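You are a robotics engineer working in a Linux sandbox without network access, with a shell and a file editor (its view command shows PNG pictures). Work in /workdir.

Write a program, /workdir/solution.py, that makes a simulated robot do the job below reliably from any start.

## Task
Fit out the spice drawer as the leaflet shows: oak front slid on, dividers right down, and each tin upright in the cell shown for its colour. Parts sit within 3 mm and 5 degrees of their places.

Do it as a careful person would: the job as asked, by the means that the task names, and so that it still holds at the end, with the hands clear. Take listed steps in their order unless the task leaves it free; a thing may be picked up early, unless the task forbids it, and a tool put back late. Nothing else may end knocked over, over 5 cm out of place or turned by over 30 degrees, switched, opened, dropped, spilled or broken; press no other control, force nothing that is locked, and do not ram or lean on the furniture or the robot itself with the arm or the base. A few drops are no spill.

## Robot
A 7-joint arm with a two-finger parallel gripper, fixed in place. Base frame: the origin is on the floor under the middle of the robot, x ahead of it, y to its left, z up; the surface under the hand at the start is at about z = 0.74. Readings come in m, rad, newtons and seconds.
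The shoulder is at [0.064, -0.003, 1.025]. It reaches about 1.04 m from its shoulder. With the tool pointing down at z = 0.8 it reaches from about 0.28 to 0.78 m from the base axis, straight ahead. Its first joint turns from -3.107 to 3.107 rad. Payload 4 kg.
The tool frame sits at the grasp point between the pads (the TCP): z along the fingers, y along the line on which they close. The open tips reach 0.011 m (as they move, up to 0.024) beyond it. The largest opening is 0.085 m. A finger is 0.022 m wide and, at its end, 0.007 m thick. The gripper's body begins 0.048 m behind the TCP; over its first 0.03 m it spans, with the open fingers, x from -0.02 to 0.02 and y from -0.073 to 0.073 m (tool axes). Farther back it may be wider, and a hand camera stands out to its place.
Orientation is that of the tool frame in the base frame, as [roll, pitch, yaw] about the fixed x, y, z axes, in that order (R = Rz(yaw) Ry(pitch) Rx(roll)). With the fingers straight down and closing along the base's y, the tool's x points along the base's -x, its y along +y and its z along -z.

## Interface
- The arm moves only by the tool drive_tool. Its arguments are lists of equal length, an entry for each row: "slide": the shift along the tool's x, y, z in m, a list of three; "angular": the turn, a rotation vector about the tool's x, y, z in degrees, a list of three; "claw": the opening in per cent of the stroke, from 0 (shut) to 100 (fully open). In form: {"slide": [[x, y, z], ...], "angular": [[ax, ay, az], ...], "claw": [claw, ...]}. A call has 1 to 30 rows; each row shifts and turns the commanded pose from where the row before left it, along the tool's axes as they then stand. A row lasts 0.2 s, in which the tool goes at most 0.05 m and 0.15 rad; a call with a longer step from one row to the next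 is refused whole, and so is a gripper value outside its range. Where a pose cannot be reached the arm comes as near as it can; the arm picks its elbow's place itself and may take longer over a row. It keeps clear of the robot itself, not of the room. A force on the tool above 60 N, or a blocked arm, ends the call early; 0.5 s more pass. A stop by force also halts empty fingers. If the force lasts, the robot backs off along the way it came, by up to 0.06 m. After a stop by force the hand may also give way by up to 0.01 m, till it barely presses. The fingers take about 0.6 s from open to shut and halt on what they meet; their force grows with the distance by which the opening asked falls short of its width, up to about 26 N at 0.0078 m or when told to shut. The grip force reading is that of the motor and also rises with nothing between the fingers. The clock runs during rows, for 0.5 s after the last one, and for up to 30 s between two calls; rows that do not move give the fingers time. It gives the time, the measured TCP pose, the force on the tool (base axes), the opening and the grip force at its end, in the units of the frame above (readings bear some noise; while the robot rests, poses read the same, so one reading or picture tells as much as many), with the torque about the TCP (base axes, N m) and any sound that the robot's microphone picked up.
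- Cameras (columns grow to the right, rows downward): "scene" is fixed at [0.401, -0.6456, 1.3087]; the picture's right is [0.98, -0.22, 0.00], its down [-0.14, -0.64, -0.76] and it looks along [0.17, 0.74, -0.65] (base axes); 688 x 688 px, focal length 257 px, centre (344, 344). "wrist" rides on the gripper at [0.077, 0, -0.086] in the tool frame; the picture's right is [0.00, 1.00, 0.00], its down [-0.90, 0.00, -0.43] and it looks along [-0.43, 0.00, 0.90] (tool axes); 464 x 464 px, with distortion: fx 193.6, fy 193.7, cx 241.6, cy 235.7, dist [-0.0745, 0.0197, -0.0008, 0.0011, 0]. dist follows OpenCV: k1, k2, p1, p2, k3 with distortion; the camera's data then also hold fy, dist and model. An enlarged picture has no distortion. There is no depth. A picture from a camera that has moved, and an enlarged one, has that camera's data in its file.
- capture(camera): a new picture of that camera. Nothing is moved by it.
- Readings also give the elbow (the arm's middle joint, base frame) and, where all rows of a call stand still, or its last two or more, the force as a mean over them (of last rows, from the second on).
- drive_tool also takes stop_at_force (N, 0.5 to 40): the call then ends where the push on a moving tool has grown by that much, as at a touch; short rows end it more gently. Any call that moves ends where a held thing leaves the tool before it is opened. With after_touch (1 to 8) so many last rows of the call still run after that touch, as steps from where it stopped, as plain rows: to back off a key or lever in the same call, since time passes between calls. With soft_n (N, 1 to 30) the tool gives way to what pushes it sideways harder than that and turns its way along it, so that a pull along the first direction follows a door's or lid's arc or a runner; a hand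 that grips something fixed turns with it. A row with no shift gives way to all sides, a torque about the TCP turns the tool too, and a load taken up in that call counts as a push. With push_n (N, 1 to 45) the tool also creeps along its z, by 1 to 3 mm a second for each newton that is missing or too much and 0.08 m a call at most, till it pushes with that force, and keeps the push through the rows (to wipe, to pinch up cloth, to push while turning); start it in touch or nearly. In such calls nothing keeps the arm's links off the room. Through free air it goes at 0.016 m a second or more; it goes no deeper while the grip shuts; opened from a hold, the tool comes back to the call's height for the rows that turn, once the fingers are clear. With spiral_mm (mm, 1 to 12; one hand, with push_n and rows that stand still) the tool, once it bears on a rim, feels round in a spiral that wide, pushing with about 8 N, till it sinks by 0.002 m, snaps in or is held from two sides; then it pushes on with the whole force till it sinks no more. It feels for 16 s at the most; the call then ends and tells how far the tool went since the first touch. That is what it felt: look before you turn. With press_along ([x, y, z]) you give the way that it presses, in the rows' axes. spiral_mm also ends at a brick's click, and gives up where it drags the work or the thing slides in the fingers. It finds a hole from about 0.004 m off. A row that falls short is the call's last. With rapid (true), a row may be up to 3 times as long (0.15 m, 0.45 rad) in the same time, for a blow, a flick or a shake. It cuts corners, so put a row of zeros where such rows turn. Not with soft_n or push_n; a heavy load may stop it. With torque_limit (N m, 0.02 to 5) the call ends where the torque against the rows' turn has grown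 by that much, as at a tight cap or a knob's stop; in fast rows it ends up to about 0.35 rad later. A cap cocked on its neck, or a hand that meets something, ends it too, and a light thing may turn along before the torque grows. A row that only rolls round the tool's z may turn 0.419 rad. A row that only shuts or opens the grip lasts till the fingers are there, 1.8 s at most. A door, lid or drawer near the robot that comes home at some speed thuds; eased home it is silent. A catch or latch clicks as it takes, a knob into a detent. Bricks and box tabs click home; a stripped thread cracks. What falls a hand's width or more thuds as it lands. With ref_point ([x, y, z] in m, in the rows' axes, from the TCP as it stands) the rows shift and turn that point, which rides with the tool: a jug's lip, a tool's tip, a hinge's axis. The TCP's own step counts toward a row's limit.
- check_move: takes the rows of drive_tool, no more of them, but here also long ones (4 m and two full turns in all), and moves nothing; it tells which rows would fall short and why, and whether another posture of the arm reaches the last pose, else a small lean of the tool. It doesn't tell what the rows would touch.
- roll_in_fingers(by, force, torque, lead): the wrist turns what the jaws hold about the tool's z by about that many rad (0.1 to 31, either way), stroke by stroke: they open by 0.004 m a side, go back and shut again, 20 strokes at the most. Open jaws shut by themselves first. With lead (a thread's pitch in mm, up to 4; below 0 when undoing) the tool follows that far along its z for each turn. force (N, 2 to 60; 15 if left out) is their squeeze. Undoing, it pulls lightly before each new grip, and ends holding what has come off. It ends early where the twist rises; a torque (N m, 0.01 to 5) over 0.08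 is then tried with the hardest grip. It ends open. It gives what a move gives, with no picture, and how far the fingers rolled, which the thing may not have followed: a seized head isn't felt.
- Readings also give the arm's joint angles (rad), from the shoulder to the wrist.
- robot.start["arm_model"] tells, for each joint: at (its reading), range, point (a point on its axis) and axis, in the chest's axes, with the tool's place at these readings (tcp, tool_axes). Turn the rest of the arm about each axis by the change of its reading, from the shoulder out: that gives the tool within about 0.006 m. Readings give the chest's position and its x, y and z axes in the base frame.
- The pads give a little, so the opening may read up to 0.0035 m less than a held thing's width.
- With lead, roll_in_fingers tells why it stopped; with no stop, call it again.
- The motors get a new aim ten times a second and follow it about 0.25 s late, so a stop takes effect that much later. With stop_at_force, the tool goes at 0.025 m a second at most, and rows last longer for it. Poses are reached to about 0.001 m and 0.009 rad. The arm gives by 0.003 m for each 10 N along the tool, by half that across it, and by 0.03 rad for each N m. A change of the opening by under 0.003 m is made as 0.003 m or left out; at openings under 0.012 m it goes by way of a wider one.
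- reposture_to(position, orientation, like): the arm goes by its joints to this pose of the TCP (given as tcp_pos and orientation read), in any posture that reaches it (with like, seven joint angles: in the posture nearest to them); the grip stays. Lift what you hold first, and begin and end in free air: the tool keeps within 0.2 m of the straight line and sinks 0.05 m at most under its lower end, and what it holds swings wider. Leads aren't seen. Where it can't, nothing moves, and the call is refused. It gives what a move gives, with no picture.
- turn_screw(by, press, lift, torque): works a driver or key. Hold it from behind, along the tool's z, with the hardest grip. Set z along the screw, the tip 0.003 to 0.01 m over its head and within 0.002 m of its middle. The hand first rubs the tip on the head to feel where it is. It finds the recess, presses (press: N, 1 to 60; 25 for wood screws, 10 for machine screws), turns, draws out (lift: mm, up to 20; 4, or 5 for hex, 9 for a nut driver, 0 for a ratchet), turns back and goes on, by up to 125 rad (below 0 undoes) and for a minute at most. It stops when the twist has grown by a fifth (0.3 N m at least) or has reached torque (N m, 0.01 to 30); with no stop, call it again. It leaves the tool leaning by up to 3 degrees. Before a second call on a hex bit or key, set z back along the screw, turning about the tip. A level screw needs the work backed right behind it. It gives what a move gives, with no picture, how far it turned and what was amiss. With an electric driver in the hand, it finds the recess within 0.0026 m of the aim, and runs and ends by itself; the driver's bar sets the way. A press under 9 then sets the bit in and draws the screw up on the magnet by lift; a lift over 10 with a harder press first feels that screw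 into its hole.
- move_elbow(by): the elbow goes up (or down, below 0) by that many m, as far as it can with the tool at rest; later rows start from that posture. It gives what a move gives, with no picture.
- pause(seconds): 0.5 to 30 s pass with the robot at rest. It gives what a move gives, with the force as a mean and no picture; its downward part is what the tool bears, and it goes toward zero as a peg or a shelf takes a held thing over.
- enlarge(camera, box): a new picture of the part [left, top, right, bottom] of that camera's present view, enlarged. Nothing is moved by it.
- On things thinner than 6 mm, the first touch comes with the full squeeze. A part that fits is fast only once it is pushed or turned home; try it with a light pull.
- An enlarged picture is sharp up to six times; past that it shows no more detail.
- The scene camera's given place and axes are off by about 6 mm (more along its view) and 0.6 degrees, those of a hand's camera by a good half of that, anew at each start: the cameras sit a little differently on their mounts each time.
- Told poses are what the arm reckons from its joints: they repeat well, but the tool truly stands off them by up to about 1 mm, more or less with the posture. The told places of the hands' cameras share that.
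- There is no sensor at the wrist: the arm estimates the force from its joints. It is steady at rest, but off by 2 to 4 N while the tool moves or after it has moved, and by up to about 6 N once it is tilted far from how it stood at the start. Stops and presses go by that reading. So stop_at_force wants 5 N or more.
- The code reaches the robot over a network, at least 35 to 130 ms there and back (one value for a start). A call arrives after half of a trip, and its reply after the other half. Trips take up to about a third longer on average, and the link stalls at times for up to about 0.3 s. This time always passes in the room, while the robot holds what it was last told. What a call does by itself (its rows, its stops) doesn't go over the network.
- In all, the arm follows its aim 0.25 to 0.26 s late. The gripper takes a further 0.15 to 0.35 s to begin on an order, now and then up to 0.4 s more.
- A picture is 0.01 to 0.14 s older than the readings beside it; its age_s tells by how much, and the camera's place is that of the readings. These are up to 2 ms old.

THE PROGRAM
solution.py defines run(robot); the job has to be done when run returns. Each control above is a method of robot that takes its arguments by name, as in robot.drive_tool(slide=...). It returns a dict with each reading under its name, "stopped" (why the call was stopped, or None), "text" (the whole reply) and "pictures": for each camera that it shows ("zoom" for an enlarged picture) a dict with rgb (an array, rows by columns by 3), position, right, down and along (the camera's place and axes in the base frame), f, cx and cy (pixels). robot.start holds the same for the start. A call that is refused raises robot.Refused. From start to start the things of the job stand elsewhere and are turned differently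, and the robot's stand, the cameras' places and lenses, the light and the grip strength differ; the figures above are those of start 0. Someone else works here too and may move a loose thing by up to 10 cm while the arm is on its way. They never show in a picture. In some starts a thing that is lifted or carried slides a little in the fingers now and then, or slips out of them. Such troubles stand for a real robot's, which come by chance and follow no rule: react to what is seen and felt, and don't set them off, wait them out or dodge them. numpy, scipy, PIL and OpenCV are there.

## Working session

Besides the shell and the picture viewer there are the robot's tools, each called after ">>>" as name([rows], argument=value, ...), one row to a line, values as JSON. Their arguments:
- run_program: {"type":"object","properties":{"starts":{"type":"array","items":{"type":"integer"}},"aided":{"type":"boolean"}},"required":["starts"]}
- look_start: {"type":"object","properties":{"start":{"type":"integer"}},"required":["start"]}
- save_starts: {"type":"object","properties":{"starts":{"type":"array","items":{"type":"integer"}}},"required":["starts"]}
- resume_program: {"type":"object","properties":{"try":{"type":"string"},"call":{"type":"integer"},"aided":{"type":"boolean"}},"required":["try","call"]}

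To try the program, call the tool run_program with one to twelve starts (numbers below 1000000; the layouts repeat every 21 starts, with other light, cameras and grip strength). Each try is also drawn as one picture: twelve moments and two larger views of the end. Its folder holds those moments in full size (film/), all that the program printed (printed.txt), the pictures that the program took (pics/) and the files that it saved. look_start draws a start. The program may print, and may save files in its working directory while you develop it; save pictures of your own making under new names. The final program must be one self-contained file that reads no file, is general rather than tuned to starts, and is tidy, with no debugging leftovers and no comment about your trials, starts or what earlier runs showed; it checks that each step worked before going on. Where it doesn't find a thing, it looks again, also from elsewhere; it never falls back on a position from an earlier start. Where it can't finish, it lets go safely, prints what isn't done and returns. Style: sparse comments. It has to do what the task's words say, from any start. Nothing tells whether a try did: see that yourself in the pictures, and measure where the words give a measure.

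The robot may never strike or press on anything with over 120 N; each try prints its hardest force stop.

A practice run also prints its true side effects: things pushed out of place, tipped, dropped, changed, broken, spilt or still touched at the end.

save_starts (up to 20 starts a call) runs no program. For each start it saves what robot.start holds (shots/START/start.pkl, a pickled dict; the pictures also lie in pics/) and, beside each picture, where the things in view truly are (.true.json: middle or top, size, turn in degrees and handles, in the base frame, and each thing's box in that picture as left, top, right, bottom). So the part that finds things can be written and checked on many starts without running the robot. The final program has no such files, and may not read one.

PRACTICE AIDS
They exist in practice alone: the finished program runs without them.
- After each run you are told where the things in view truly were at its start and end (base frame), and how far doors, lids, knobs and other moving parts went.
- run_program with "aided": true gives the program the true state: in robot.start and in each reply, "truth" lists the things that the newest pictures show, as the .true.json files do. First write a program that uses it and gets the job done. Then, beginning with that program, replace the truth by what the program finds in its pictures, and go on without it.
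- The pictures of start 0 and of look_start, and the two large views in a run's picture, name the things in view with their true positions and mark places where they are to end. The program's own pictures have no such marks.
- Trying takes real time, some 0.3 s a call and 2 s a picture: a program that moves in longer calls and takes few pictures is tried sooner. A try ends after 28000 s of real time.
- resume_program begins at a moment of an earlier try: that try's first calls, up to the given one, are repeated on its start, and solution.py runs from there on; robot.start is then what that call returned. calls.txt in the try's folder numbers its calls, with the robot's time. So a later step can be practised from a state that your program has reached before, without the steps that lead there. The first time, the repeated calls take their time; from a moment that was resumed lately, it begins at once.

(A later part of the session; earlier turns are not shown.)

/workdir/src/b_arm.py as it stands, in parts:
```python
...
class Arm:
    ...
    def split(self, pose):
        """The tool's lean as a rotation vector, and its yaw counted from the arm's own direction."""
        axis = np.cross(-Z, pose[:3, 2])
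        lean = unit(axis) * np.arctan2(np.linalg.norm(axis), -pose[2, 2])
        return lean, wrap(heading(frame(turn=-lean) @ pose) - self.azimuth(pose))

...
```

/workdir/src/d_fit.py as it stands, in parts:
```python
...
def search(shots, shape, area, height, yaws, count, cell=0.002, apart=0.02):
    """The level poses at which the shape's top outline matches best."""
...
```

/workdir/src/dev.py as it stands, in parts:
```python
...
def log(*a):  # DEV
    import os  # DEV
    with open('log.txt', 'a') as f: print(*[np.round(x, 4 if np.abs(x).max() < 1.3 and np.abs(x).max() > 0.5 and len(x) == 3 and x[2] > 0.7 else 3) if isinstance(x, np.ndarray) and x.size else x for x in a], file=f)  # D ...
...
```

```bash
cd /workdir && grep -c RETRY runs/*/log.txt | grep -v ':0' ; echo; grep -h "lower left" runs/03[0-9]_*/log.txt | wc -l; cat src/d_fit.py | sed -n 1,140p
```

```text
runs/013_start0/log.txt:1
runs/013_start1/log.txt:1
runs/016_start1/log.txt:4
runs/017_start1/log.txt:2
runs/020_start50/log.txt:1
runs/020_start51/log.txt:1
runs/020_start52/log.txt:2
runs/020_start53/log.txt:2
runs/024_start1/log.txt:1
runs/024_start5/log.txt:1
runs/025_start16/log.txt:3
runs/025_start9/log.txt:1
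runs/038_start90/log.txt:1
runs/045_start72/log.txt:1
runs/046_start71/log.txt:1
runs/046_start75/log.txt:1
runs/047_start69/log.txt:17
runs/047_start76/log.txt:1

579


class Shape:
    """Points along a part's edges, each with its direction and the normals of the faces that show it."""

    def __init__(self, size, lines, spacing):
        rows = []
        for a, b, *faces in lines:
            a, b = np.array(a, float), np.array(b, float)
            count = max(2, int(np.linalg.norm(b - a) / spacing))
            for s in (np.arange(count) + 0.75) / (count + 0.5):
                rows.append([a + s * (b - a), unit(b - a), faces[0], faces[-1]])
        rows = np.array(rows)
        self.size, self.points, self.along, self.faces = size, rows[:, 0], rows[:, 1], rows[:, 2:]

    def corners(self, margin=0.0):
        return box_corners(self.size * [-0.5, -0.5, -1] - margin, self.size * [0.5, 0.5, 0] + margin)

    def hull(self):
        return self.corners()

    def outline(self):
        top = (np.abs(self.points[:, 2]) < 1e-6) & (np.abs(self.along[:, 2]) < 1e-6)
        return self.points[top], self.along[top]

    def seen(self, viewer):
        return (np.einsum('ij,ikj->ik', unit(viewer - self.points), self.faces) > 0.08).any(1)

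    def edges(self, viewer):
        seen = self.seen(viewer)
        return self.points[seen], self.along[seen]


class OpenBox(Shape):
    def seen(self, viewer):
        rays = viewer - self.points
        at_rim = self.points[:, :2] - rays[:, :2] * self.points[:, 2:] / rays[:, 2:]
        room = self.size[:2] / 2 - WALL + 1e-4
        inside = (np.abs(self.points[:, :2]) < room).all(1)
        return super().seen(viewer) & (~inside | (np.abs(at_rim) < room).all(1))


class Cylinder(Shape):
    """A tin with rounded rims, of which so much shows below its top."""

    def __init__(self, showing, rounding=0.0006):
        angles = np.arange(40) * 2 * np.pi / 40
        self.out = np.stack([np.cos(angles), np.sin(angles), 0 * angles], 1)
        self.size, self.showing = TIN, showing
        self.points, self.along = self.out * TIN[0] / 2, np.cross(Z, self.out)
        self.rims = [self.out * (TIN[0] / 2 - rounding) - depth * Z for depth in (rounding, TIN[2] - rounding)]

    def hull(self):
        return np.vstack([self.points, self.points - TIN[2] * Z])

    def edges(self, viewer):
        radius, distance = TIN[0] / 2, np.linalg.norm(viewer[:2])
        facing = self.out @ viewer > radius
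        top = facing | (viewer[2] > 0)
        foot = (facing | (viewer[2] < -TIN[2])) & (self.showing >= TIN[2])
        points, along = [self.rims[0][top], self.rims[1][foot]], [self.along[top], self.along[foot]]
        if distance > 1.5 * radius:
            depths = np.arange(0.004, self.showing - 0.003, 0.005)
            for angle in np.arctan2(viewer[1], viewer[0]) + np.array([1, -1]) * np.arccos(radius / distance):
                points.append(radius * np.array([np.cos(angle), np.sin(angle), 0]) - np.outer(depths, Z))
                along.append(np.tile(Z, (len(depths), 1)))
        return np.vstack(points), np.vstack(along)


def mirrored(lines, axes):
    for axis in axes:
        lines = lines + [[np.array(v, float) * (1 - 2 * axis) for v in line] for line in lines]
    return lines


def drawer_shape():
    """Its x points to the end with the dovetail rails."""
    (a, b), h, g, deep = DRAWER[:2] / 2, DRAWER[2], 0.0034, 0.004
    c, d = a - WALL, b - WALL
    lines = [[(0, b, 0), (a, b, 0), Z], [(a, 0, 0), (a, b, 0), Z], [(c, g, 0), (c, d, 0), Z],
             [(c, g, 0), (c + deep, g, 0), Z], [(c, g, -0.001), (c, g, -0.045), -X],
             [(a, b, 0), (a, b, -h), X, Y], [(0, d, 0), (GROOVES[2] - g, d, 0), Z]]
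    for x in GROOVES[2:]:
        lines += [[(x + g, d, 0), (min(x + PITCH - g, c), d, 0), Z], [(x - g, d + deep, 0), (x + g, d + deep, 0), Z]]
        for side in (x - g, x + g):
            lines += [[(side, d, 0), (side, d + deep, 0), Z], [(side, d, -0.001), (side, d, -0.045), -Y]]
    return OpenBox(DRAWER, mirrored(lines, (X, Y)), 0.004)


def rails_shape():
    x, lines = DRAWER[0] / 2 + 0.007, []
    for y in (0.0322, 0.0478):
        lines.append([(x, y, -0.007), (x, y, -DRAWER[2]), X])
    lines += [[(x, 0.033, -DRAWER[2]), (x, 0.047, -DRAWER[2]), X], [(x - 0.001, 0.034, -0.004), (x - 0.001, 0.046, -0.004), Z]]
    return Shape(DRAWER, mirrored(lines, (Y,)), 0.003)


def rack_shape():
    a, b = RACK[:2] / 2
    lines = [[(0, y, 0), (a, y, 0), Z] for y in (0.004, RACK_PITCH - 0.004, RACK_PITCH + 0.004, b)]
    lines += [[(a - 0.006, y - 0.003, 0), (a - 0.006, y + 0.003, 0), Z] for y in (0, RACK_PITCH)]
    return Shape(RACK, mirrored(lines + [[(a, 0, 0), (a, b, 0), Z]], (X, Y)), 0.004)


def front_marks():
    """The dovetail grooves are in the front's +y face, the finger pull in the other."""
    b, h, (pull, _, deep) = FRONT[1] / 2, FRONT[2], PULL
    lines = [[(0.034, b, -0.036), (0.046, b, -0.036), Y]] + [[(x, b, -0.036), (x, b, -h), Y] for x in (0.034, 0.046)]
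    return mirrored(lines + [[(pull / 2, -b, 0), (pull / 2, -b, -deep), -Y], [(0, -b, -deep), (pull / 2, -b, -deep), -Y]], (X,))


def front_shape():
    (a, b), h, pull, back = FRONT[:2] / 2, FRONT[2], PULL[0] / 2, PULL[1] - FRONT[1] / 2
    lines = [[(0, b, 0), (a, b, 0), Z, Y], [(a, b, 0), (a, -b, 0), Z, X], [(pull, -b, 0), (a, -b, 0), Z, -Y],
             [(pull, -b, 0), (pull, back, 0), Z], [(0, back, 0), (pull, back, 0), Z, -Y],
             [(a, b, 0), (a, b, -h), X, Y], [(a, -b, 0), (a, -b, -h), X, -Y],
             [(0, b, -h), (a, b, -h), Y, -Z], [(0, -b, -h), (a, -b, -h), -Y, -Z], [(a, b, -h), (a, -b, -h), X, -Z]]
    return Shape(FRONT, mirrored(lines, (X,)) + front_marks(), 0.003)


def divider_marks(slots):
    """The long divider's slots are open at the top, a short one's single slot at the bottom."""
    b, h, g = LONG[1] / 2, LONG[2], 0.0034
    lines = [[(x + s * g, b, -0.004 if x else 0.004 - h), (x + s * g, b, -h / 2), Y] for x in slots for s in (-1, 1) if x + s * g > 0]
    return mirrored(lines, (X, Y))


def divider_shape(size, slots, showing):
    """A divider of which so much shows below its top."""
    (a, b), h, mouth = size[:2] / 2, size[2], 0.005
    ends = [0] + [x + s * mouth for x in slots for s in (-1, 1) if x] + [a]
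    lines = [[(x0, b, 0), (x1, b, 0), Z, Y] for x0, x1 in zip(ends[::2], ends[1::2])]
    lines += [[(x, 0, 0), (x, b, 0), Z] for x in ends[1:]]
    if showing:
        lines += [[(a, b, 0), (a, b, -showing), X, Y]]
    if showing >= h:
        lines += [[(0, b, -h), (a, b, -h), Y, -Z], [(a, 0, -h), (a, b, -h), X, -Z]]
    return Shape(size, mirrored(lines, (X, Y)) + divider_marks([x for x in slots if showing >= (h / 2 if x else h)]), 0.003)
```

```bash
cd /workdir && sed -n 380,427p runs/047_start69/log.txt | cut -c1-260; for r in 038_start90 045_start72 046_start71 046_start75 047_start76; do echo "#### $r"; grep -B12 -A18 RETRY runs/$r/log.txt | cut -c1-220; done
```

```text
   go 428.2 [0.6827 0.0874 0.8127] miss [-0.183  0.187  0.494] [ 0.067 -0.2   -0.223] F [-0.2  0.5 -1.4] w 0.0059 el 1.20 q [-0.2  1.1 -0.9  1.   0.8  1.3  1.2]  
   go 429.7 [0.6827 0.0874 0.8971] miss [-0.21   0.173  0.132] [ 0.173 -0.175 -0.195] F [ 2.   0.2 -1.5] w 0.0059 el 1.24 q [-0.2  1.1 -1.   0.9  0.8  1.5  1.3]  
== held short divider
   shot 61 held short divider
hold [-0.693 -0.201  0.006] [-0.    -0.003 -0.05 ] 0.74
   go 433.2 [ 0.5702 -0.0364  0.897 ] miss [-1.    -0.714 -0.323] [-0.03   0.228  0.018] F [1.9 0.6 0.8] w 0.0059 el 1.35 q [-0.4  0.7 -0.6  1.5  0.5  1.1 -0.3]  
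   go 435.2 [ 0.5702 -0.0364  0.8611] miss [-0.688  0.08  -0.482] [ 0.031  0.172 -0.099] F [-1.   0.1  0.4] w 0.0059 el 1.33 q [-0.4  0.8 -0.6  1.5  0.5  1.  -0.3]  
== held short divider
   shot 62 held short divider
hold [-0.274 -0.022  0.005] [ 0.    -0.002 -0.002] 0.62
drawer now [-0.054  0.12  -0.   ] [0.    0.    0.048] 0.67
   go 441.9 [ 0.5695 -0.0363  0.8449] miss [ 0.496 -0.132 -0.122] [ 0.037  0.181 -0.046] F [3.2 1.1 0.6] w 0.0059 el 1.33 q [-0.4  0.8 -0.6  1.6  0.5  1.  -0.3]  
   go 448.3 [ 0.5695 -0.0351  0.841 ] miss [ 1.292 -1.032  2.878] [-0.087  0.639 -0.16 ] F [ 5.4 -1.9  6.7] w 0.0059 el 1.33 q [-0.4  0.8 -0.6  1.6  0.5  1.  -0.3]  
   go 450.0 [ 0.5706 -0.0363  0.818 ] miss [-1.6   -0.226 11.378] [ 0.038  0.295 -0.046] F [ 0.5 -1.3  1.7] w 0.0059 el 1.32 q [-0.4  0.8 -0.6  1.6  0.5  0.9 -0.4]  stopped in row 6: the force on the tool changed by as much as was asked; the commanded pose now
lower left 7.3
RETRY short divider 3
   go 452.0 [ 0.569  -0.0365  0.8974] miss [0.9401 1.0402 1.0994] [ 0.172 -0.516 -0.114] F [ 1.5  1.3 -1.4] w 0.0059 el 1.35 q [-0.4  0.7 -0.6  1.5  0.4  1.1 -0.3]  
   go 455.2 [ 0.5078 -0.0073  0.8971] miss [ 0.688 -0.874 -0.588] [0.203 0.239 0.309] F [1.7 0.7 1.8] w 0.0059 el 1.39 q [-0.2  0.5 -0.3  1.7  0.2  0.9 -1.7]  
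   go 456.9 [ 0.5078 -0.0073  0.8661] miss [ 0.586  0.22  -0.492] [0.202 0.124 0.2  ] F [2.1 0.7 2.1] w 0.0059 el 1.38 q [-0.2  0.6 -0.2  1.8  0.2  0.8 -1.7]  
   go 458.6 [ 0.5078 -0.0074  0.83  ] miss [-0.032 -0.445 33.072] [ 0.205 -0.163  0.194] F [ 2.4  1.3 -0.3] w 0.0059 el 1.38 q [-0.2  0.6 -0.2  1.8  0.2  0.8 -1.7]  stopped in row 5: the force on the tool changed by as much as was asked; the commanded pose now
lower left 29.1
level 17.1
   go 462.1 [ 0.5705 -0.0363  0.9141] miss [-0.112  1.158  0.427] [-0.21   0.002  0.073] F [ 1.1  1.6 -0.6] w 0.0059 el 1.35 q [-0.4  0.7 -0.6  1.5  0.4  1.1 -0.3]  
   go 464.1 [ 0.5706 -0.0363  0.8781] miss [0.305 0.387 0.397] [ 0.2   -0.22  -0.617] F [-0.5  0.7  1.2] w 0.0059 el 1.34 q [-0.4  0.7 -0.6  1.5  0.4  1.1 -0.3]  
== held short divider
   shot 63 held short divider
hold [ 0.831 -0.078  0.001] [-0.    -0.001 -0.014] 0.34
drawer now [-0.143  0.655 -0.   ] [ 0.     0.    -0.208] 0.67
   go 470.9 [ 0.5691 -0.036   0.862 ] miss [ 0.27  -0.527  0.397] [ 0.201 -0.219 -0.236] F [ 1.5  1.9 -0.7] w 0.0059 el 1.34 q [-0.4  0.7 -0.6  1.5  0.5  1.  -0.3]  
   go 477.3 [ 0.5691 -0.0348  0.8581] miss [ 0.062  0.073 -0.203] [-0.325  0.011 -0.236] F [ 2.  -0.7  0.2] w 0.0059 el 1.34 q [-0.4  0.7 -0.6  1.5  0.5  1.  -0.3]  
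   go 479.0 [ 0.5702 -0.036   0.8351] miss [1.574 0.079 1.497] [-0.21   0.183 -0.121] F [ 4.8 -0.3  4.7] w 0.0059 el 1.32 q [-0.4  0.8 -0.6  1.6  0.5  1.  -0.3]  
lower left -2.5
   go 481.2 [ 0.5702 -0.036   0.8351] miss [ 0.374 -0.321  0.097] [ 0.202  0.01  -0.121] F [1.9 0.6 0.7] w 0.0199 el 1.32 q [-0.4  0.8 -0.6  1.6  0.5  1.  -0.3]  
   go 482.3 [ 0.5702 -0.036   0.8701] miss [ 0.468 -0.219 -0.203] [ 0.202  0.125 -0.122] F [1.8 0.7 0.1] w 0.0199 el 1.34 q [-0.4  0.7 -0.6  1.5  0.5  1.  -0.3]  
   go 483.9 [ 0.57   -0.0364  0.87  ] miss [ 0.014 -0.448  0.066] [ 0.205  0.113 -0.191] F [2.1 1.4 0.8] w 0.0 el 1.34 q [-0.4  0.7 -0.6  1.5  0.5  1.  -0.3]  
   go 485.9 [ 0.57   -0.0363  0.8097] miss [ 0.392  0.134 37.849] [ 0.203  0.115 -0.193] F [1.5 0.  3.1] w 0.0 el 1.33 q [-0.4  0.8 -0.6  1.5  0.5  1.  -0.3]  stopped in row 7: the force on the tool changed by as much as was asked; the commanded pose now lies 
press left 32.8
   go 486.7 [ 0.5704 -0.0362  0.8675] miss [-0.16   0.072 -0.2  ] [-0.413  0.115  0.516] F [ 2.3  0.3 -0.3] w 0.0 el 1.34 q [-0.4  0.7 -0.6  1.5  0.5  1.  -0.3]  
   go 488.2 [ 0.57   -0.0364  0.8673] miss [-0.596 -0.303 -0.1  ] [ 0.202 -0.056 -0.186] F [ 2.9  0.5 -1. ] w 0.0 el 1.34 q [-0.4  0.7 -0.6  1.5  0.5  1.  -0.3]  
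   go 490.2 [ 0.57   -0.0364  0.8097] miss [ 0.518 -0.006 38.05 ] [-0.038  0.171 -0.193] F [1.5 1.2 1.5] w 0.0 el 1.33 q [-0.4  0.8 -0.6  1.5  0.5  1.  -0.3]  stopped in row 7: the force on the tool changed by as much as was asked; the commanded pose now lies 
press left 33.0
   go 491.0 [ 0.5705 -0.0364  0.8677] miss [-0.44  -0.112 -0.3  ] [-0.172 -0.286 -0.001] F [ 0.9  0.6 -0.7] w 0.0 el 1.34 q [-0.4  0.7 -0.6  1.5  0.4  1.  -0.3]  
   go 492.6 [ 0.57   -0.0364  0.8674] miss [ 0.299  0.1   -0.2  ] [ 0.316 -0.397 -0.189] F [ 0.9  0.8 -1.2] w 0.0 el 1.34 q [-0.4  0.7 -0.6  1.5  0.4  1.  -0.3]  
   go 494.8 [ 0.57   -0.0364  0.8097] miss [-0.74 -0.04 37.4 ] [0.089 0.404 0.043] F [-0.4 -0.8  2.1] w 0.0 el 1.33 q [-0.4  0.8 -0.6  1.6  0.5  1.  -0.3]  stopped in row 8: the force on the tool changed by as much as was asked; the commanded pose now lies on 
press left 32.4
   go 495.5 [ 0.5693 -0.0364  0.8671] miss [ 0.94  -0.069  0.1  ] [-0.183 -0.516  0.057] F [ 0.5 -0.2 -0.9] w 0.0 el 1.34 q [-0.4  0.7 -0.6  1.5  0.4  1.  -0.3]  
TROUBLE 495.5 the short divider 3 is not in its place
   go 497.5 [ 0.5702 -0.0365  0.8672] miss [ 0.1  0.  -1.1] [ 0. -0.  0.] F [ 0.7  0.  -0.6] w 0.014 el 1.34 q [-0.4  0.7 -0.6  1.5  0.4  1.  -0.3]  
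#### 038_start90
== place
   shot 16 place
   go 76.4 [ 0.5726 -0.1756  0.9377] miss [-0.295  0.182 -0.425] [ 0.15  -0.103 -0.173] F [ 0.8  1.1 -3.1] w 0.018 el 1.30 q [-0.4  0.9 -0.3  0.9  0.3  1.6  0.2]  
   go 78.5 [ 0.5726 -0.1756  0.8997] miss [-0.186  0.245  0.108] [ 0.037  0.015 -0.171] F [ 1.8 -0.1 -2.7] w 0.018 el 1.29 q [-0.4  0.9 -0.3  1.   0.3  1.6  0.2]  
== held oak front
   shot 17 held oak front
hold [-0.043 -0.21  -0.007] [ 0.005  0.002 -0.079] 0.36
drawer now [ 0.218 -0.081  0.   ] [-0.    -0.     0.087] 0.71
   go 85.4 [ 0.5717 -0.1756  0.8836] miss [0.209 0.119 2.18 ] [ 0.207  0.013 -0.02 ] F [0.5 1.3 4.7] w 0.018 el 1.28 q [-0.4  0.9 -0.3  1.   0.3  1.5  0.2]  
   go 91.8 [ 0.5717 -0.1744  0.8797] miss [ 1.105 -0.681  6.036] [-0.205  0.013 -0.02 ] F [2.1 1.3 8.4] w 0.018 el 1.28 q [-0.4  0.9 -0.3  1.   0.3  1.5  0.1]  
   go 93.0 [ 0.5728 -0.1756  0.8257] miss [-0.863  0.82  60.119] [-0.017  0.013  0.035] F [1.1 0.1 0. ] w 0.018 el 1.28 q [-0.4  0.9 -0.3  1.   0.3  1.5  0.2]  stopped in row 3: the force on the tool changed by as much a
lower left 56.1
RETRY oak front
   go 94.9 [ 0.5719 -0.1748  0.9377] miss [-0.395  0.77   0.091] [ 0.109  0.057 -0.055] F [ 2.   2.6 -3.4] w 0.018 el 1.30 q [-0.4  0.9 -0.3  0.9  0.3  1.6  0.2]  
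   go 95.8 [ 0.5728 -0.1956  0.9377] miss [-0.435 -0.606 -0.926] [0.122 0.013 0.09 ] F [ 2.4  0.  -2.7] w 0.018 el 1.29 q [-0.4  0.9 -0.3  0.9  0.3  1.7  0.2]  
   go 99.9 [ 0.5728 -0.1957  0.8497] miss [-0.106  0.055 -0.423] [ 0.089  0.006 -0.015] F [-0.3  1.5 -2.1] w 0.018 el 1.27 q [-0.4  1.  -0.3  1.   0.3  1.4  0.2]  
   go 103.9 [ 0.5729 -0.1956  0.8137] miss [ 0.52   0.027 14.338] [ 0.089  0.014 -0.02 ] F [-1.2 -0.2 -0.7] w 0.018 el 1.26 q [-0.4  1.  -0.2  1.   0.3  1.4  0.2]  stopped in row 16: the force on the tool changed by as m
lower left 10.3
level -1.7
   go 105.4 [ 0.5728 -0.1756  0.936 ] miss [-0.135  0.268  0.262] [-0.29  0.01  0.09] F [ 1.4  0.4 -1.3] w 0.018 el 1.30 q [-0.4  0.9 -0.2  0.9  0.2  1.6  0.2]  
   go 107.5 [ 0.5729 -0.1756  0.898 ] miss [-0.251  0.038 -0.477] [-0.248 -0.104  0.035] F [ 2.   2.3 -2.6] w 0.018 el 1.29 q [-0.4  0.9 -0.2  1.   0.2  1.5  0.2]  
== held oak front
   shot 18 held oak front
hold [ 0.049 -0.127 -0.043] [ 0.006  0.012 -0.018] 0.5
drawer now [0.232 0.051 0.   ] [-0.   -0.    0.02] 0.72
   go 114.4 [ 0.5717 -0.1757  0.8819] miss [-0.319  0.34   0.394] [0.219 0.05  0.022] F [-1.5  0.2 -2.8] w 0.018 el 1.29 q [-0.4  0.9 -0.2  1.   0.2  1.5  0.2]  
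   go 120.7 [ 0.5718 -0.1745  0.878 ] miss [ 0.349 -0.559  0.154] [0.151 0.165 0.188] F [ 1.9  0.  -3.6] w 0.018 el 1.28 q [-0.4  0.9 -0.2  1.   0.2  1.5  0.2]  
   go 124.5 [ 0.5728 -0.1757  0.8241] miss [0.06  0.241 4.537] [ 0.349 -0.007  0.078] F [ 1.   1.7 -0.2] w 0.018 el 1.26 q [-0.4  1.  -0.2  1.1  0.3  1.4  0.1]  stopped in row 14: the force on the tool changed by as much
lower left 0.6
   go 126.7 [ 0.5729 -0.1755  0.8286] miss [0. 0. 0.] [0. 0. 0.] F [ 0.8  1.6 -0.2] w 0.0324 el 1.26 q [-0.4  1.  -0.2  1.1  0.3  1.4  0.1]  
   go 127.9 [ 0.5825 -0.1757  0.8622] miss [-0.439  0.157 -0.046] [-0.016 -0.    -0.055] F [ 0.5  1.2 -0.4] w 0.0324 el 1.27 q [-0.4  1.  -0.2  1.   0.3  1.5  0.2]  
#### 045_start72
   shot 42 held long divider
hold [ 0.303 -0.22  -0.003] [ 0.     0.001 -0.097] 0.33
   go 231.2 [ 0.5676 -0.0597  0.8901] miss [ 0.1819 -0.2958  0.9323] [-0.091  0.117 -0.07 ] F [-1.1  0.2 -2.1] w 0.0061 el 1.37 q [ 0.   0.6  0.2  1.5 -0.2  1.  -1.3]  
   go 233.3 [ 0.5676 -0.0598  0.8541] miss [-0.238 -0.547  0.699] [-0.031 -0.004  0.045] F [-1.  -0.9  0.5] w 0.0061 el 1.35 q [ 0.   0.7  0.2  1.6 -0.2  0.9 -1.3]  
== held long divider
   shot 43 held long divider
hold [-0.184 -0.035 -0.001] [0.   0.   0.01] 0.2
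drawer now [-0.326  0.383  0.   ] [-0.    -0.    -0.089] 0.69
   go 240.2 [ 0.568  -0.0584  0.838 ] miss [ 0.0935 -1.2783  0.8118] [-0.037 -0.004  0.054] F [-1.8 -1.9  0.4] w 0.0061 el 1.35 q [ 0.   0.7  0.2  1.6 -0.2  0.9 -1.3]  
   go 246.6 [ 0.5692 -0.0584  0.8341] miss [-0.7067 -1.2789  1.0118] [-0.209  0.111  0.054] F [-2.7 -1.1  0.3] w 0.0061 el 1.34 q [ 0.   0.7  0.2  1.6 -0.2  0.9 -1.3]  
   go 249.4 [ 0.568  -0.0596  0.7841] miss [ 0.59   0.625 19.112] [-0.037 -0.004  0.054] F [-2.8  0.6  1. ] w 0.0061 el 1.33 q [ 0.   0.8  0.2  1.6 -0.2  0.8 -1.3]  stopped in row 11: the force on the tool changed by as 
lower left 15.1
RETRY long divider
   go 252.6 [ 0.5686 -0.059   0.8901] miss [-0.152 -0.    -1.3  ] [-0.057  0.    -0.115] F [-2.1 -1.1  0. ] w 0.0061 el 1.36 q [ 0.   0.6  0.2  1.5 -0.2  1.  -1.3]  
   go 253.6 [ 0.506  -0.0596  0.8901] miss [-0.403 -0.104  0.528] [ 0.093 -0.    -0.06 ] F [0.  0.3 1.8] w 0.0061 el 1.39 q [ 0.   0.5  0.2  1.7 -0.1  0.9 -1.3]  
   go 255.5 [ 0.506  -0.0595  0.859 ] miss [-0.426  0.248 -0.136] [-0.086  0.    -0.06 ] F [-0.1 -0.3  0.3] w 0.0061 el 1.38 q [ 0.   0.6  0.2  1.8 -0.2  0.8 -1.3]  
   go 257.4 [ 0.5061 -0.0596  0.8231] miss [ 0.127 -0.035 31.209] [-0.088  0.    -0.06 ] F [-0.4 -1.   0.6] w 0.0061 el 1.38 q [ 0.   0.6  0.2  1.8 -0.2  0.8 -1.3]  stopped in row 6: the force on the tool changed by as m
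lower left 27.2
level 15.2
   go 258.8 [ 0.568  -0.0596  0.9053] miss [-0.681  0.105 -0.029] [-0.205  0.114  0.341] F [-0.4 -0.1 -2. ] w 0.0061 el 1.37 q [ 0.   0.6  0.3  1.5 -0.2  1.1 -1.3]  
   go 261.1 [ 0.568  -0.0595  0.8693] miss [ 0.086  0.449 -0.298] [ 0.374  0.167 -0.166] F [-1.7 -0.1 -0.5] w 0.0061 el 1.36 q [ 0.   0.6  0.2  1.6 -0.2  1.  -1.3]  
== held long divider
   shot 44 held long divider
hold [ 0.108  0.025 -0.006] [0.    0.001 0.004] 0.35
drawer now [-0.731  0.315  0.   ] [-0.    -0.     0.008] 0.65
   go 268.0 [ 0.5683 -0.0576  0.8531] miss [ 0.822 -0.066  0.451] [ 0.033 -0.284 -0.048] F [-0.5 -0.5 -0.1] w 0.0061 el 1.35 q [ 0.   0.7  0.2  1.6 -0.2  0.9 -1.3]  
   go 274.4 [ 0.5695 -0.0576  0.8493] miss [-0.678 -1.067  0.251] [-0.092  0.002 -0.048] F [-3.5 -1.6  0.9] w 0.0061 el 1.35 q [ 0.   0.7  0.2  1.6 -0.2  0.9 -1.3]  
   go 277.6 [ 0.5683 -0.0587  0.7993] miss [1.021 0.532 3.751] [0.205 0.002 0.067] F [-3.4 -0.4  7.2] w 0.0061 el 1.33 q [ 0.   0.8  0.2  1.6 -0.2  0.8 -1.3]  
lower left -0.2
   go 280.1 [ 0.5683 -0.0587  0.7993] miss [0.921 0.532 3.851] [ 0.09   0.002 -0.048] F [-2.9 -0.7  0.6] w 0.0202 el 1.33 q [ 0.   0.8  0.2  1.6 -0.2  0.8 -1.3]  
   go 281.3 [ 0.5683 -0.0587  0.8343] miss [ 0.1211 -0.3667  0.8511] [ 0.09   0.002 -0.048] F [-0.9  0.  -1.3] w 0.0202 el 1.34 q [ 0.   0.7  0.2  1.6 -0.2  0.9 -1.3]  
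#### 046_start71
== place
   shot 16 place
   go 75.2 [ 0.573  -0.2781  0.9377] miss [ 0.181 -0.365  0.231] [ 0.003  0.005 -0.104] F [ 0.7 -0.4 -2.2] w 0.018 el 1.23 q [-0.2  1.1  0.9  0.7 -0.6  1.8  0.8]  
   go 77.3 [ 0.5731 -0.2781  0.8996] miss [ 0.046  0.177 -0.022] [ 0.002  0.004 -0.101] F [ 1.2 -1.4  0.1] w 0.018 el 1.22 q [-0.2  1.1  0.9  0.8 -0.6  1.7  0.8]  
== held oak front
   shot 17 held oak front
hold [-0.34   0.068 -0.002] [0.    0.002 0.023] 0.21
drawer now [ 0.41  -0.305 -0.   ] [0.    0.    0.021] 0.74
   go 84.3 [ 0.572  -0.2787  0.8835] miss [ 2.024 -0.948  7.206] [-0.321  0.29   0.003] F [ 2.8 -2.4  7.6] w 0.018 el 1.22 q [-0.1  1.1  0.9  0.8 -0.6  1.7  0.8]  
   go 90.7 [ 0.572  -0.2775  0.8796] miss [ 2.184 -1.848 10.966] [-0.576  0.289  0.114] F [ 3.5 -2.9 13. ] w 0.018 el 1.22 q [-0.1  1.1  0.9  0.8 -0.6  1.7  0.8]  
   go 92.1 [ 0.5732 -0.2787  0.8256] miss [ 1.318 -2.146 63.677] [-0.409  0.462 -0.107] F [ 0.   0.2 -2.2] w 0.018 el 1.22 q [-0.2  1.1  0.9  0.8 -0.6  1.7  0.8]  stopped in row 4: the force on the tool changed by as muc
lower left 59.6
RETRY oak front
   go 93.9 [ 0.5745 -0.2808  0.9384] miss [-0.54  -0.012  0.419] [-0.084 -0.001  0.11 ] F [ 0.5 -1.2 -3.3] w 0.018 el 1.23 q [-0.2  1.   0.9  0.7 -0.6  1.8  0.8]  
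   go 94.8 [ 0.5731 -0.2986  0.9376] miss [ 0.078  0.111 -0.436] [ 0.03  -0.113 -0.222] F [ 0.5 -0.7 -2.4] w 0.018 el 1.22 q [-0.2  1.1  0.9  0.6 -0.6  1.8  0.8]  
   go 99.0 [ 0.5731 -0.2986  0.8496] miss [ 0.577  0.411 -0.117] [-0.032 -0.002 -0.221] F [ 0.5 -1.5 -0.8] w 0.018 el 1.19 q [-0.2  1.1  0.9  0.8 -0.6  1.6  0.8]  
   go 102.3 [ 0.5731 -0.2986  0.8136] miss [ 0.788 -0.23  18.155] [-0.031  0.171 -0.218] F [ 0.8 -1.1  0.8] w 0.018 el 1.19 q [-0.2  1.2  0.9  0.8 -0.6  1.6  0.8]  stopped in row 13: the force on the tool changed by as m
lower left 14.2
level 2.2
   go 104.5 [ 0.5732 -0.2786  0.9398] miss [ 0.239 -0.837 -0.689] [0.054 0.113 0.276] F [ 0.8 -0.4 -1.6] w 0.018 el 1.23 q [-0.2  1.   0.9  0.7 -0.6  1.8  0.7]  
   go 106.6 [ 0.5732 -0.2786  0.9017] miss [-0.252  0.409  0.263] [0.029 0.005 0.17 ] F [ 1.  -1.3 -0.4] w 0.018 el 1.22 q [-0.2  1.1  0.9  0.8 -0.6  1.7  0.8]  
== held oak front
   shot 18 held oak front
hold [-0.229 -0.139 -0.009] [ 0.008  0.001 -0.045] 0.39
drawer now [-0.323  0.134 -0.   ] [0.    0.    0.028] 0.74
   go 113.6 [ 0.5724 -0.2781  0.8857] miss [ 0.254 -0.391 -0.002] [ 0.033 -0.226 -0.04 ] F [ 1.1 -0.5 -1.6] w 0.018 el 1.22 q [-0.2  1.1  0.9  0.8 -0.6  1.7  0.8]  
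   go 120.0 [ 0.5725 -0.2769  0.8817] miss [-0.058 -0.09   0.454] [-0.093 -0.112 -0.041] F [ 0.3 -1.4 -1.7] w 0.018 el 1.22 q [-0.2  1.1  0.9  0.8 -0.5  1.7  0.8]  
   go 123.5 [ 0.5736 -0.2781  0.8277] miss [-0.725  0.02   4.865] [ 0.058  0.003 -0.151] F [-3.4  0.4  6.1] w 0.018 el 1.20 q [-0.1  1.1  0.9  0.9 -0.6  1.6  0.8]  
lower left 0.8
   go 126.5 [ 0.5736 -0.2781  0.8277] miss [-0.825  0.02   4.865] [ 0.059  0.117 -0.151] F [ 0.  -1.  -0.9] w 0.0324 el 1.20 q [-0.1  1.1  0.9  0.9 -0.6  1.6  0.8]  
   go 127.8 [ 0.5833 -0.2781  0.8614] miss [-0.366  0.621  0.219] [-0.056 -0.284 -0.151] F [ 1.2 -1.4  0.2] w 0.0324 el 1.20 q [-0.2  1.1  0.9  0.8 -0.6  1.7  0.7]  
#### 046_start75
   shot 27 held long divider
hold [-0.303 -0.276 -0.012] [-0.     0.    -0.146] 0.49
   go 148.2 [ 0.5686 -0.1622  0.891 ] miss [0.363 0.049 0.397] [-0.318  0.038  0.027] F [3.1 1.2 0. ] w 0.0061 el 1.34 q [-0.2  0.7  0.3  1.4 -0.3  1.2 -1. ]  
   go 150.2 [ 0.5687 -0.1623  0.855 ] miss [-0.466 -0.273 -0.29 ] [-0.326  0.034 -0.033] F [1.1 0.1 2.3] w 0.0061 el 1.33 q [-0.2  0.8  0.3  1.4 -0.3  1.1 -1. ]  
== held long divider
   shot 28 held long divider
hold [ 0.276 -0.065 -0.008] [-0.    -0.001  0.044] 0.46
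drawer now [-0.199 -0.241  0.   ] [ 0.    -0.    -0.052] 0.72
   go 156.9 [ 0.5685 -0.1607  0.8389] miss [-0.101 -0.185 -0.127] [-0.335  0.097 -0.129] F [-0.4  0.5  0.9] w 0.0061 el 1.32 q [-0.2  0.8  0.3  1.4 -0.3  1.1 -1. ]  
   go 164.1 [ 0.5697 -0.1607  0.835 ] miss [-0.201 -0.634  0.205] [-0.213 -0.018 -0.072] F [-2.7 -1.   1.5] w 0.0061 el 1.32 q [-0.2  0.8  0.3  1.4 -0.4  1.  -0.9]  
   go 165.9 [ 0.5685 -0.1618  0.785 ] miss [ 1.302  0.724 35.252] [ 0.027 -0.018 -0.072] F [1.5 0.5 2.8] w 0.0061 el 1.32 q [-0.2  0.8  0.2  1.4 -0.4  1.  -0.9]  stopped in row 7: the force on the tool changed by as much
lower left 31.3
RETRY long divider
   go 168.3 [ 0.5698 -0.1611  0.8911] miss [-0.358  0.479  0.604] [ 0.    -0.057  0.   ] F [0.9 1.  0.3] w 0.0061 el 1.34 q [-0.2  0.7  0.3  1.4 -0.3  1.2 -1. ]  
   go 169.2 [ 0.5065 -0.1617  0.891 ] miss [-0.302 -0.194 -0.022] [0.208 0.035 0.043] F [1.7 1.2 0.1] w 0.0061 el 1.37 q [-0.3  0.6  0.3  1.6 -0.3  1.1 -0.9]  
   go 171.0 [ 0.5065 -0.1617  0.86  ] miss [ 0.293  0.5   -0.726] [-0.042 -0.077 -0.072] F [1.6 1.  2.8] w 0.0061 el 1.36 q [-0.3  0.6  0.3  1.6 -0.3  1.  -0.9]  
   go 174.4 [ 0.5065 -0.1617  0.824 ] miss [-0.1    0.146 15.196] [-0.204  0.205  0.046] F [1.6 1.  2.5] w 0.0061 el 1.35 q [-0.3  0.7  0.3  1.7 -0.3  0.9 -0.9]  stopped in row 14: the force on the tool changed by as muc
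lower left 11.2
level -0.8
   go 176.6 [ 0.5685 -0.1618  0.8902] miss [-0.482 -0.785 -0.575] [-0.07   0.095  0.153] F [-0.7  0.8 -0.3] w 0.0061 el 1.34 q [-0.2  0.7  0.3  1.4 -0.3  1.2 -1. ]  
   go 178.6 [ 0.5685 -0.1618  0.8542] miss [ 0.336 -0.099  0.129] [ 0.211 -0.196  0.037] F [1.1 0.4 3.1] w 0.0061 el 1.33 q [-0.2  0.8  0.3  1.4 -0.4  1.1 -0.9]  
== held long divider
   shot 29 held long divider
hold [-0.094 -0.061 -0.006] [-0.    -0.001  0.026] 0.4
drawer now [0.079 0.301 0.   ] [ 0.    -0.    -0.072] 0.73
   go 185.4 [ 0.5688 -0.1609  0.8381] miss [0.154 0.685 0.589] [ 0.31  -0.188 -0.051] F [2.  1.4 0.2] w 0.0061 el 1.33 q [-0.2  0.8  0.3  1.4 -0.4  1.  -0.9]  
   go 191.7 [ 0.57   -0.1608  0.8342] miss [-0.646 -0.862  0.32 ] [-0.017 -0.188  0.061] F [-0.8  0.6  1.9] w 0.0061 el 1.32 q [-0.2  0.8  0.3  1.4 -0.4  1.  -0.9]  
   go 194.9 [ 0.5688 -0.162   0.7842] miss [0.653 0.192 3.868] [ 0.269 -0.188  0.062] F [0.2 1.4 8.4] w 0.0061 el 1.30 q [-0.2  0.8  0.2  1.5 -0.4  0.9 -0.9]  
lower left -0.1
   go 197.4 [ 0.5688 -0.162   0.7842] miss [0.553 0.192 3.968] [ 0.212 -0.188  0.062] F [1.8 0.9 1.7] w 0.0201 el 1.30 q [-0.2  0.8  0.2  1.5 -0.4  0.9 -0.9]  
   go 198.6 [ 0.5688 -0.1669  0.8189] miss [0.06  0.166 0.609] [ 0.269 -0.188  0.062] F [-0.6  2.2 -0.7] w 0.0201 el 1.32 q [-0.3  0.8  0.3  1.4 -0.4  1.  -0.9]  
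#### 047_start76
   shot 57 held short divider
hold [-0.958 -0.237 -0.003] [-0.     0.001 -0.066] 0.51
   go 397.1 [ 0.5627 -0.0714  0.8976] miss [ 0.087 -0.428  0.248] [ 0.092  0.288 -0.082] F [-0.4  2.5  0.8] w 0.0061 el 1.37 q [-0.2  0.6 -0.2  1.5  0.1  1.   0.1]  
   go 399.1 [ 0.5627 -0.0714  0.8616] miss [-0.439 -0.28  -0.683] [-0.035  0.11  -0.196] F [-0.5 -1.2  2.3] w 0.0061 el 1.36 q [-0.2  0.7 -0.1  1.6  0.1  0.9  0.1]  
== held short divider
   shot 58 held short divider
hold [-0.297 -0.178  0.001] [-0.    -0.003 -0.042] 0.52
drawer now [ 0.136  0.008 -0.   ] [ 0.    -0.    -0.011] 0.74
   go 406.0 [ 0.5619 -0.0714  0.8454] miss [ 0.3172 -0.3108  0.8025] [ 0.038  0.288 -0.104] F [0.9 0.3 4. ] w 0.0061 el 1.35 q [-0.2  0.7 -0.1  1.6  0.1  0.9  0.1]  
   go 412.4 [ 0.5618 -0.0702  0.8416] miss [ 0.5667 -0.8096  0.7026] [-0.088  0.403  0.068] F [ 0.7 -1.5  6. ] w 0.0061 el 1.35 q [-0.2  0.7 -0.1  1.6  0.1  0.9  0.1]  
   go 414.2 [ 0.5631 -0.0713  0.8186] miss [-0.081  0.541 10.003] [-0.088  0.116 -0.161] F [0.7 0.4 3.4] w 0.0061 el 1.34 q [-0.2  0.7 -0.1  1.6  0.1  0.8  0.1]  stopped in row 6: the force on the tool changed by as much
lower left 6.0
RETRY short divider 1
   go 416.2 [ 0.563  -0.0708  0.8977] miss [-0.661  0.092  0.5  ] [-0.     0.172  0.   ] F [-1.6  0.8  1.4] w 0.0061 el 1.37 q [-0.2  0.6 -0.1  1.5  0.1  1.   0.1]  
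   go 419.4 [ 0.5036 -0.1658  0.8975] miss [ 0.636  0.183 -0.208] [-0.316 -0.17   0.023] F [-1.1  2.7  1. ] w 0.0061 el 1.38 q [-0.2  0.5  0.3  1.6 -0.2  1.  -1. ]  
   go 421.2 [ 0.5035 -0.1658  0.8665] miss [-0.697  0.361 -0.105] [-0.261 -0.232 -0.036] F [1.6 0.  1.8] w 0.0061 el 1.37 q [-0.2  0.6  0.3  1.7 -0.2  0.9 -1. ]  
   go 424.9 [ 0.5035 -0.1658  0.8306] miss [-0.141 -0.296 12.83 ] [-0.091 -0.225  0.253] F [0.1 1.4 1.5] w 0.0061 el 1.36 q [-0.2  0.6  0.3  1.7 -0.2  0.8 -1. ]  stopped in row 16: the force on the tool changed by as muc
lower left 8.9
level -3.1
   go 428.6 [ 0.5631 -0.0713  0.8944] miss [ 0.224  0.444 -0.644] [-0.322  0.119 -0.105] F [-1.4  1.5  2.4] w 0.0061 el 1.37 q [-0.2  0.6 -0.1  1.5  0.1  1.   0.1]  
   go 430.6 [ 0.5631 -0.0713  0.8584] miss [-0.865  0.242 -0.001] [ 0.321  0.005 -0.053] F [0.3 2.7 1.4] w 0.0061 el 1.36 q [-0.2  0.7 -0.1  1.6  0.1  0.9  0.1]  
== held short divider
   shot 59 held short divider
hold [ 0.384 -0.122  0.002] [ 0.    -0.002 -0.024] 0.5
drawer now [-0.096 -0.748 -0.   ] [ 0.    -0.     0.168] 0.75
   go 437.4 [ 0.5605 -0.0712  0.8423] miss [-0.429 -0.008 -0.401] [-0.206  0.117  0.144] F [-1.   0.6  2.2] w 0.0061 el 1.35 q [-0.2  0.7 -0.1  1.6  0.1  0.9  0.1]  
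   go 443.8 [ 0.5605 -0.07    0.8384] miss [ 0.325 -1.307  0.299] [-0.263  0.117  0.144] F [ 0.8 -0.7  1.6] w 0.0061 el 1.35 q [-0.2  0.7 -0.1  1.6  0.1  0.9  0.1]  
   go 445.5 [ 0.5616 -0.0711  0.8154] miss [-0.426 -0.057 -0.301] [-0.206  0.002  0.143] F [0.7 0.3 3.9] w 0.0061 el 1.34 q [-0.2  0.7 -0.1  1.6  0.1  0.8  0.1]  
lower left -4.3
   go 447.9 [ 0.5616 -0.0711  0.8154] miss [-0.426 -0.057 -0.301] [-0.206  0.002  0.143] F [-0.2  1.   3.1] w 0.0201 el 1.34 q [-0.2  0.7 -0.1  1.6  0.1  0.8  0.1]  
   go 449.0 [ 0.5616 -0.0711  0.8504] miss [-0.128  0.043 -0.001] [-0.206  0.002  0.143] F [-0.8  0.   1.2] w 0.0201 el 1.35 q [-0.2  0.7 -0.1  1.6  0.1  0.9  0.1]  
```

```bash
cd /workdir && cat v2.py | head -40; python3 v2.py runs/047_start69 62,63,64 3 /tmp/a.png; ls runs/047_start69/pics | sed -n 55,75p
```

```text
from off import *
run=sys.argv[1]; ns=list(map(int,sys.argv[2].split(',')))
S,_=load(run,True,ns=ns)
mont([overlay(s,[],mask=False) for s in S],int(sys.argv[3]),sys.argv[4] if len(sys.argv)>4 else 'm.png',sz=420)
081_zoom.json
081_zoom.png
089_zoom.json
089_zoom.png
092_zoom.json
092_zoom.png
095_zoom.json
095_zoom.png
108_zoom.json
108_zoom.png
110_zoom.json
110_zoom.png
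111_zoom.json
111_zoom.png
119_zoom.json
119_zoom.png
123_zoom.json
123_zoom.png
135_zoom.json
135_zoom.png
137_zoom.json
```

View /tmp/a.png

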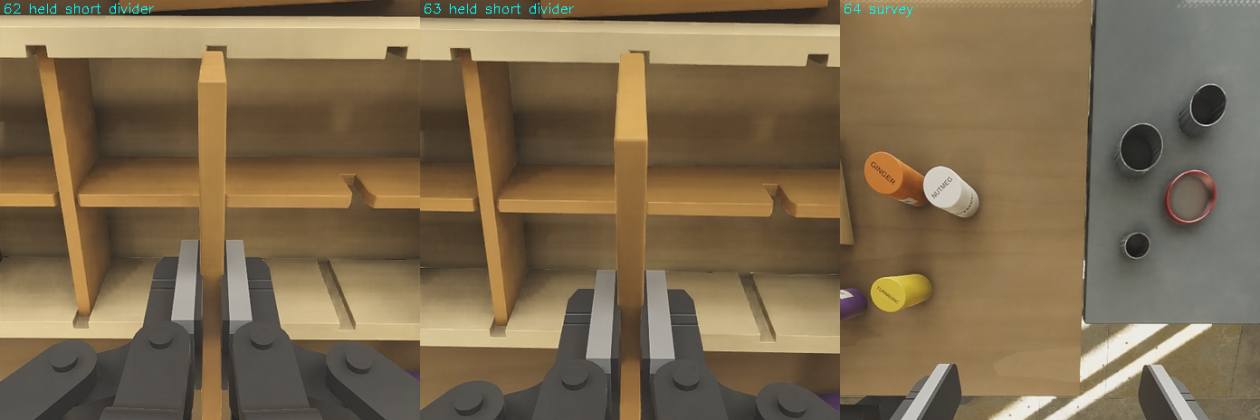

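```bash
cd /workdir && cat > st_weave.py <<'E'
import re,glob,numpy as np
rows=[]
for f in sorted(glob.glob('runs/03[0-9]_*/log.txt')+glob.glob('runs/04[0-9]_*/log.txt')):
    L=open(f).read().split('\n'); kind=None
    for i,l in enumerate(L):
        if l.startswith('== held'): kind=l[8:]
        if l.startswith('drawer now') and L[i-1].startswith('hold') and kind!='tin':
            g=[]
            for j in range(i+1,i+6):
                if j<len(L) and L[j].startswith('   go'): g.append(L[j])
                else: break
            if len(g)<3: 
                rows.append((f[5:-8],kind,None,None,'short',L[j][:40])); continue
            m=re.search(r'miss \[([^\]]*)\].*F \[([^\]]*)\]',g[1])
            miss=np.array(m[1].split(),float);F=np.array(m[2].split(),float)
            rows.append((f[5:-8],kind,miss,F,L[j],L[j+1][:5]))
print(len(rows))
for r in rows:
    if r[2] is None or r[2][2]>1.5 or r[5]=='RETRY': print(r)
import collections
print(collections.Counter(r[1] for r in rows))
E
python3 st_weave.py | cut -c1-200
```

```text
430
('038_start90', 'oak front', array([ 1.105, -0.681,  6.036]), array([2.1, 1.3, 8.4]), 'lower left 56.1', 'RETRY')
('044_start71', 'short divider', None, None, 'short', 'TROUBLE 1133.0 the drawer is no longer w')
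('045_start71', 'short divider', None, None, 'short', 'TROUBLE 1083.3 the drawer is no longer w')
('045_start72', 'long divider', array([-0.7067, -1.2789,  1.0118]), array([-2.7, -1.1,  0.3]), 'lower left 15.1', 'RETRY')
('046_start71', 'oak front', array([ 2.184, -1.848, 10.966]), array([ 3.5, -2.9, 13. ]), 'lower left 59.6', 'RETRY')
('046_start75', 'long divider', array([-0.201, -0.634,  0.205]), array([-2.7, -1. ,  1.5]), 'lower left 31.3', 'RETRY')
('047_start69', 'short divider', array([ 1.292, -1.032,  2.878]), array([ 5.4, -1.9,  6.7]), 'lower left 7.3', 'RETRY')
('047_start69', 'short divider', None, None, 'short', 'RETRY short divider 3')
('047_start69', 'short divider', None, None, 'short', 'RETRY short divider 3')
('047_start69', 'short divider', None, None, 'short', 'RETRY short divider 3')
('047_start69', 'short divider', None, None, 'short', 'RETRY short divider 3')
('047_start69', 'short divider', None, None, 'short', 'RETRY short divider 3')
('047_start69', 'short divider', None, None, 'short', 'RETRY short divider 3')
('047_start69', 'short divider', None, None, 'short', 'RETRY short divider 3')
('047_start69', 'short divider', None, None, 'short', 'RETRY short divider 3')
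('047_start69', 'short divider', None, None, 'short', 'RETRY short divider 3')
('047_start69', 'short divider', None, None, 'short', 'RETRY short divider 3')
('047_start69', 'short divider', None, None, 'short', 'RETRY short divider 3')
('047_start69', 'short divider', array([ 0.317, -0.53 ,  9.648]), array([-2.8,  0.2, 14.9]), 'lower left 28.9', 'RETRY')
('047_start69', 'short divider', None, None, 'short', 'RETRY short divider 3')
('047_start69', 'short divider', None, None, 'short', 'RETRY short divider 3')
('047_start69', 'short divider', array([ 0.013, -0.507,  6.302]), array([-3.3,  0.6, 10.2]), 'lower left 25.2', 'RETRY')
('047_start69', 'short divider', array([ 0.349, -1.287,  6.599]), array([-2.2, -1. , 12. ]), 'lower left 25.8', 'RETRY')
('047_start76', 'short divider', array([ 0.5667, -0.8096,  0.7026]), array([ 0.7, -1.5,  6. ]), 'lower left 6.0', 'RETRY')
Counter({'short divider': 293, 'long divider': 78, 'oak front': 59})
```

```bash
cd /workdir && cat dev/e15.py; cat dev/e12.py; cat chk.py; cat res.py
```

```text
def run(robot):
    """Dev: lets a short divider topple flat beside the rack, then does the dividers."""
    job = Job(robot); arm = job.arm
    job.review = lambda: None
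    orig, hold, dropped = job.fit_part, job.measure_hold, set()
    def measure_hold(*a):
        name = job.todo[0].name
        if name not in dropped and name == 'short divider 1':
            dropped.add(name)
            part, rack = job.part, job.rack.pose
            side = np.sign(apply(inv(rack), job.drawer.pose[:3, 3])[1])
            x = np.clip(apply(inv(rack), part.pose[:3, 3])[0], -0.06, 0.06)
            foot = rack @ frame((x, side * (RACK[1] / 2 + 0.007), -RACK[2] + 0.003))
            pose = foot @ frame(turn=-side * 12 * DEG * X) @ frame(0.044 * Z)
            if pose[:3, 0] @ part.pose[:3, 0] < 0: pose = pose @ frame(turn=np.pi * Z)
            job.travel(pose @ inv(job.held)); job.carry(pose, stop_at_force=8)
            arm.go(width=0.03, wait=5, free=False)
            job.part, arm.load = None, np.zeros(3); part.pose = arm.pose @ job.held
            arm.go(arm.aim @ frame(-0.05 * Z), step=0.02)
            raise Slipped('dropped on purpose')
        return hold(*a)
    def fit_part(step):
        if step.kind is TIN_KIND: raise KeyboardInterrupt
        orig(step)
    job.fit_part, job.measure_hold = fit_part, measure_hold
    try: job.run()
    except KeyboardInterrupt: pass


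def run(robot):
    """Dev: lets each divider go once, right after it has been lifted."""
    job = Job(robot); arm = job.arm
    rng = np.random.default_rng(int(abs(robot.start['tcp_pos'][0]) * 1e4) + 1)
    job.todo = job.todo[1:6] + job.todo[:1] + job.todo[6:]
    job.review = lambda: None
    orig, hold, dropped = job.fit_part, job.measure_hold, set()
    def measure_hold(*a):
        name = job.todo[0].name
        if name not in dropped and name in ('long divider', 'short divider 1', 'short divider 3'):
            dropped.add(name)
            part = job.part
            job.carry(raised(arm.aim @ job.held, -rng.uniform(0, 0.04)) @ frame(turn=rng.uniform(-4, 4) * DEG * Y))
            arm.go(width=0.025, wait=5, free=False)
            job.part, arm.load = None, np.zeros(3); part.pose = arm.pose @ job.held
            raise Slipped('dropped on purpose')
        return hold(*a)
    def fit_part(step):
        if step.kind is FRONT_KIND or step.kind is TIN_KIND: raise KeyboardInterrupt
        orig(step)
    job.fit_part, job.measure_hold = fit_part, measure_hold
    try: job.run()
    except KeyboardInterrupt: pass
import ast,builtins,symtable,re
src=open('solution.py').read(); top=symtable.symtable(src,'s','exec')
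G={s.get_name() for s in top.get_symbols() if s.is_assigned() or s.is_imported() or s.is_namespace()}|set(dir(builtins))
used=set()
def walk(t):
    for s in t.get_symbols():
        if s.is_global() and s.is_referenced():
            used.add(s.get_name())
            if s.get_name() not in G: print('UNDEFINED',s.get_name(),'in',t.get_name())
    for c in t.get_children(): walk(c)
walk(top)
T=ast.parse(src); defs={n.name for n in ast.walk(T) if isinstance(n,ast.FunctionDef)}
stores={n.attr for n in ast.walk(T) if isinstance(n,ast.Attribute) and isinstance(n.ctx,ast.Store)}|{'part','held'}
loads={n.attr for n in ast.walk(T) if isinstance(n,ast.Attribute)}|{n.id for n in ast.walk(T) if isinstance(n,ast.Name) and isinstance(n.ctx,ast.Load)}
for n in ast.walk(T):
    if isinstance(n,ast.Attribute) and isinstance(n.value,ast.Name) and n.value.id in('self','arm') and n.attr not in defs|stores: print('NO ATTR',n.attr,n.lineno)
print('unused:',sorted(d for d in defs-loads if not d.startswith('__') and d!='run'))
"""short report of a run's logs"""
import sys,re,glob
for run in sys.argv[1:]:
    L=open(run+'/log.txt').read().split('\n')
    g=lambda k:[l for l in L if l.startswith(k)]
    num=lambda l:[float(x) for x in re.findall(r'-?\d+\.\d*(?:e-?\d+)?',l)]
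    t=[l for l in L if l.startswith('   go')][-1].split()[1]
    print(run[5:],'t',t,'| press',' '.join(l.split()[-1] for l in g('press')),'| retry',[l[6:] for l in g('RETRY')])
    print('   off',' '.join('%.1f'%((num(l)[-3]**2+num(l)[-2]**2)**.5) for l in g('inspect')),'| min sup pre %.2f hold %.2f dr %.2f insp %.2f'%tuple(min([num(l)[-1] for l in g(k)] or [9]) for k in('pre ','hold','drawer now','inspect')),'margin',min([num(l)[-1] for l in g('choose')] or [0]),'closer',len(g('closer')))
    for l in g('TROUBLE')+g('noticed'): print('   ',l[:150])
```

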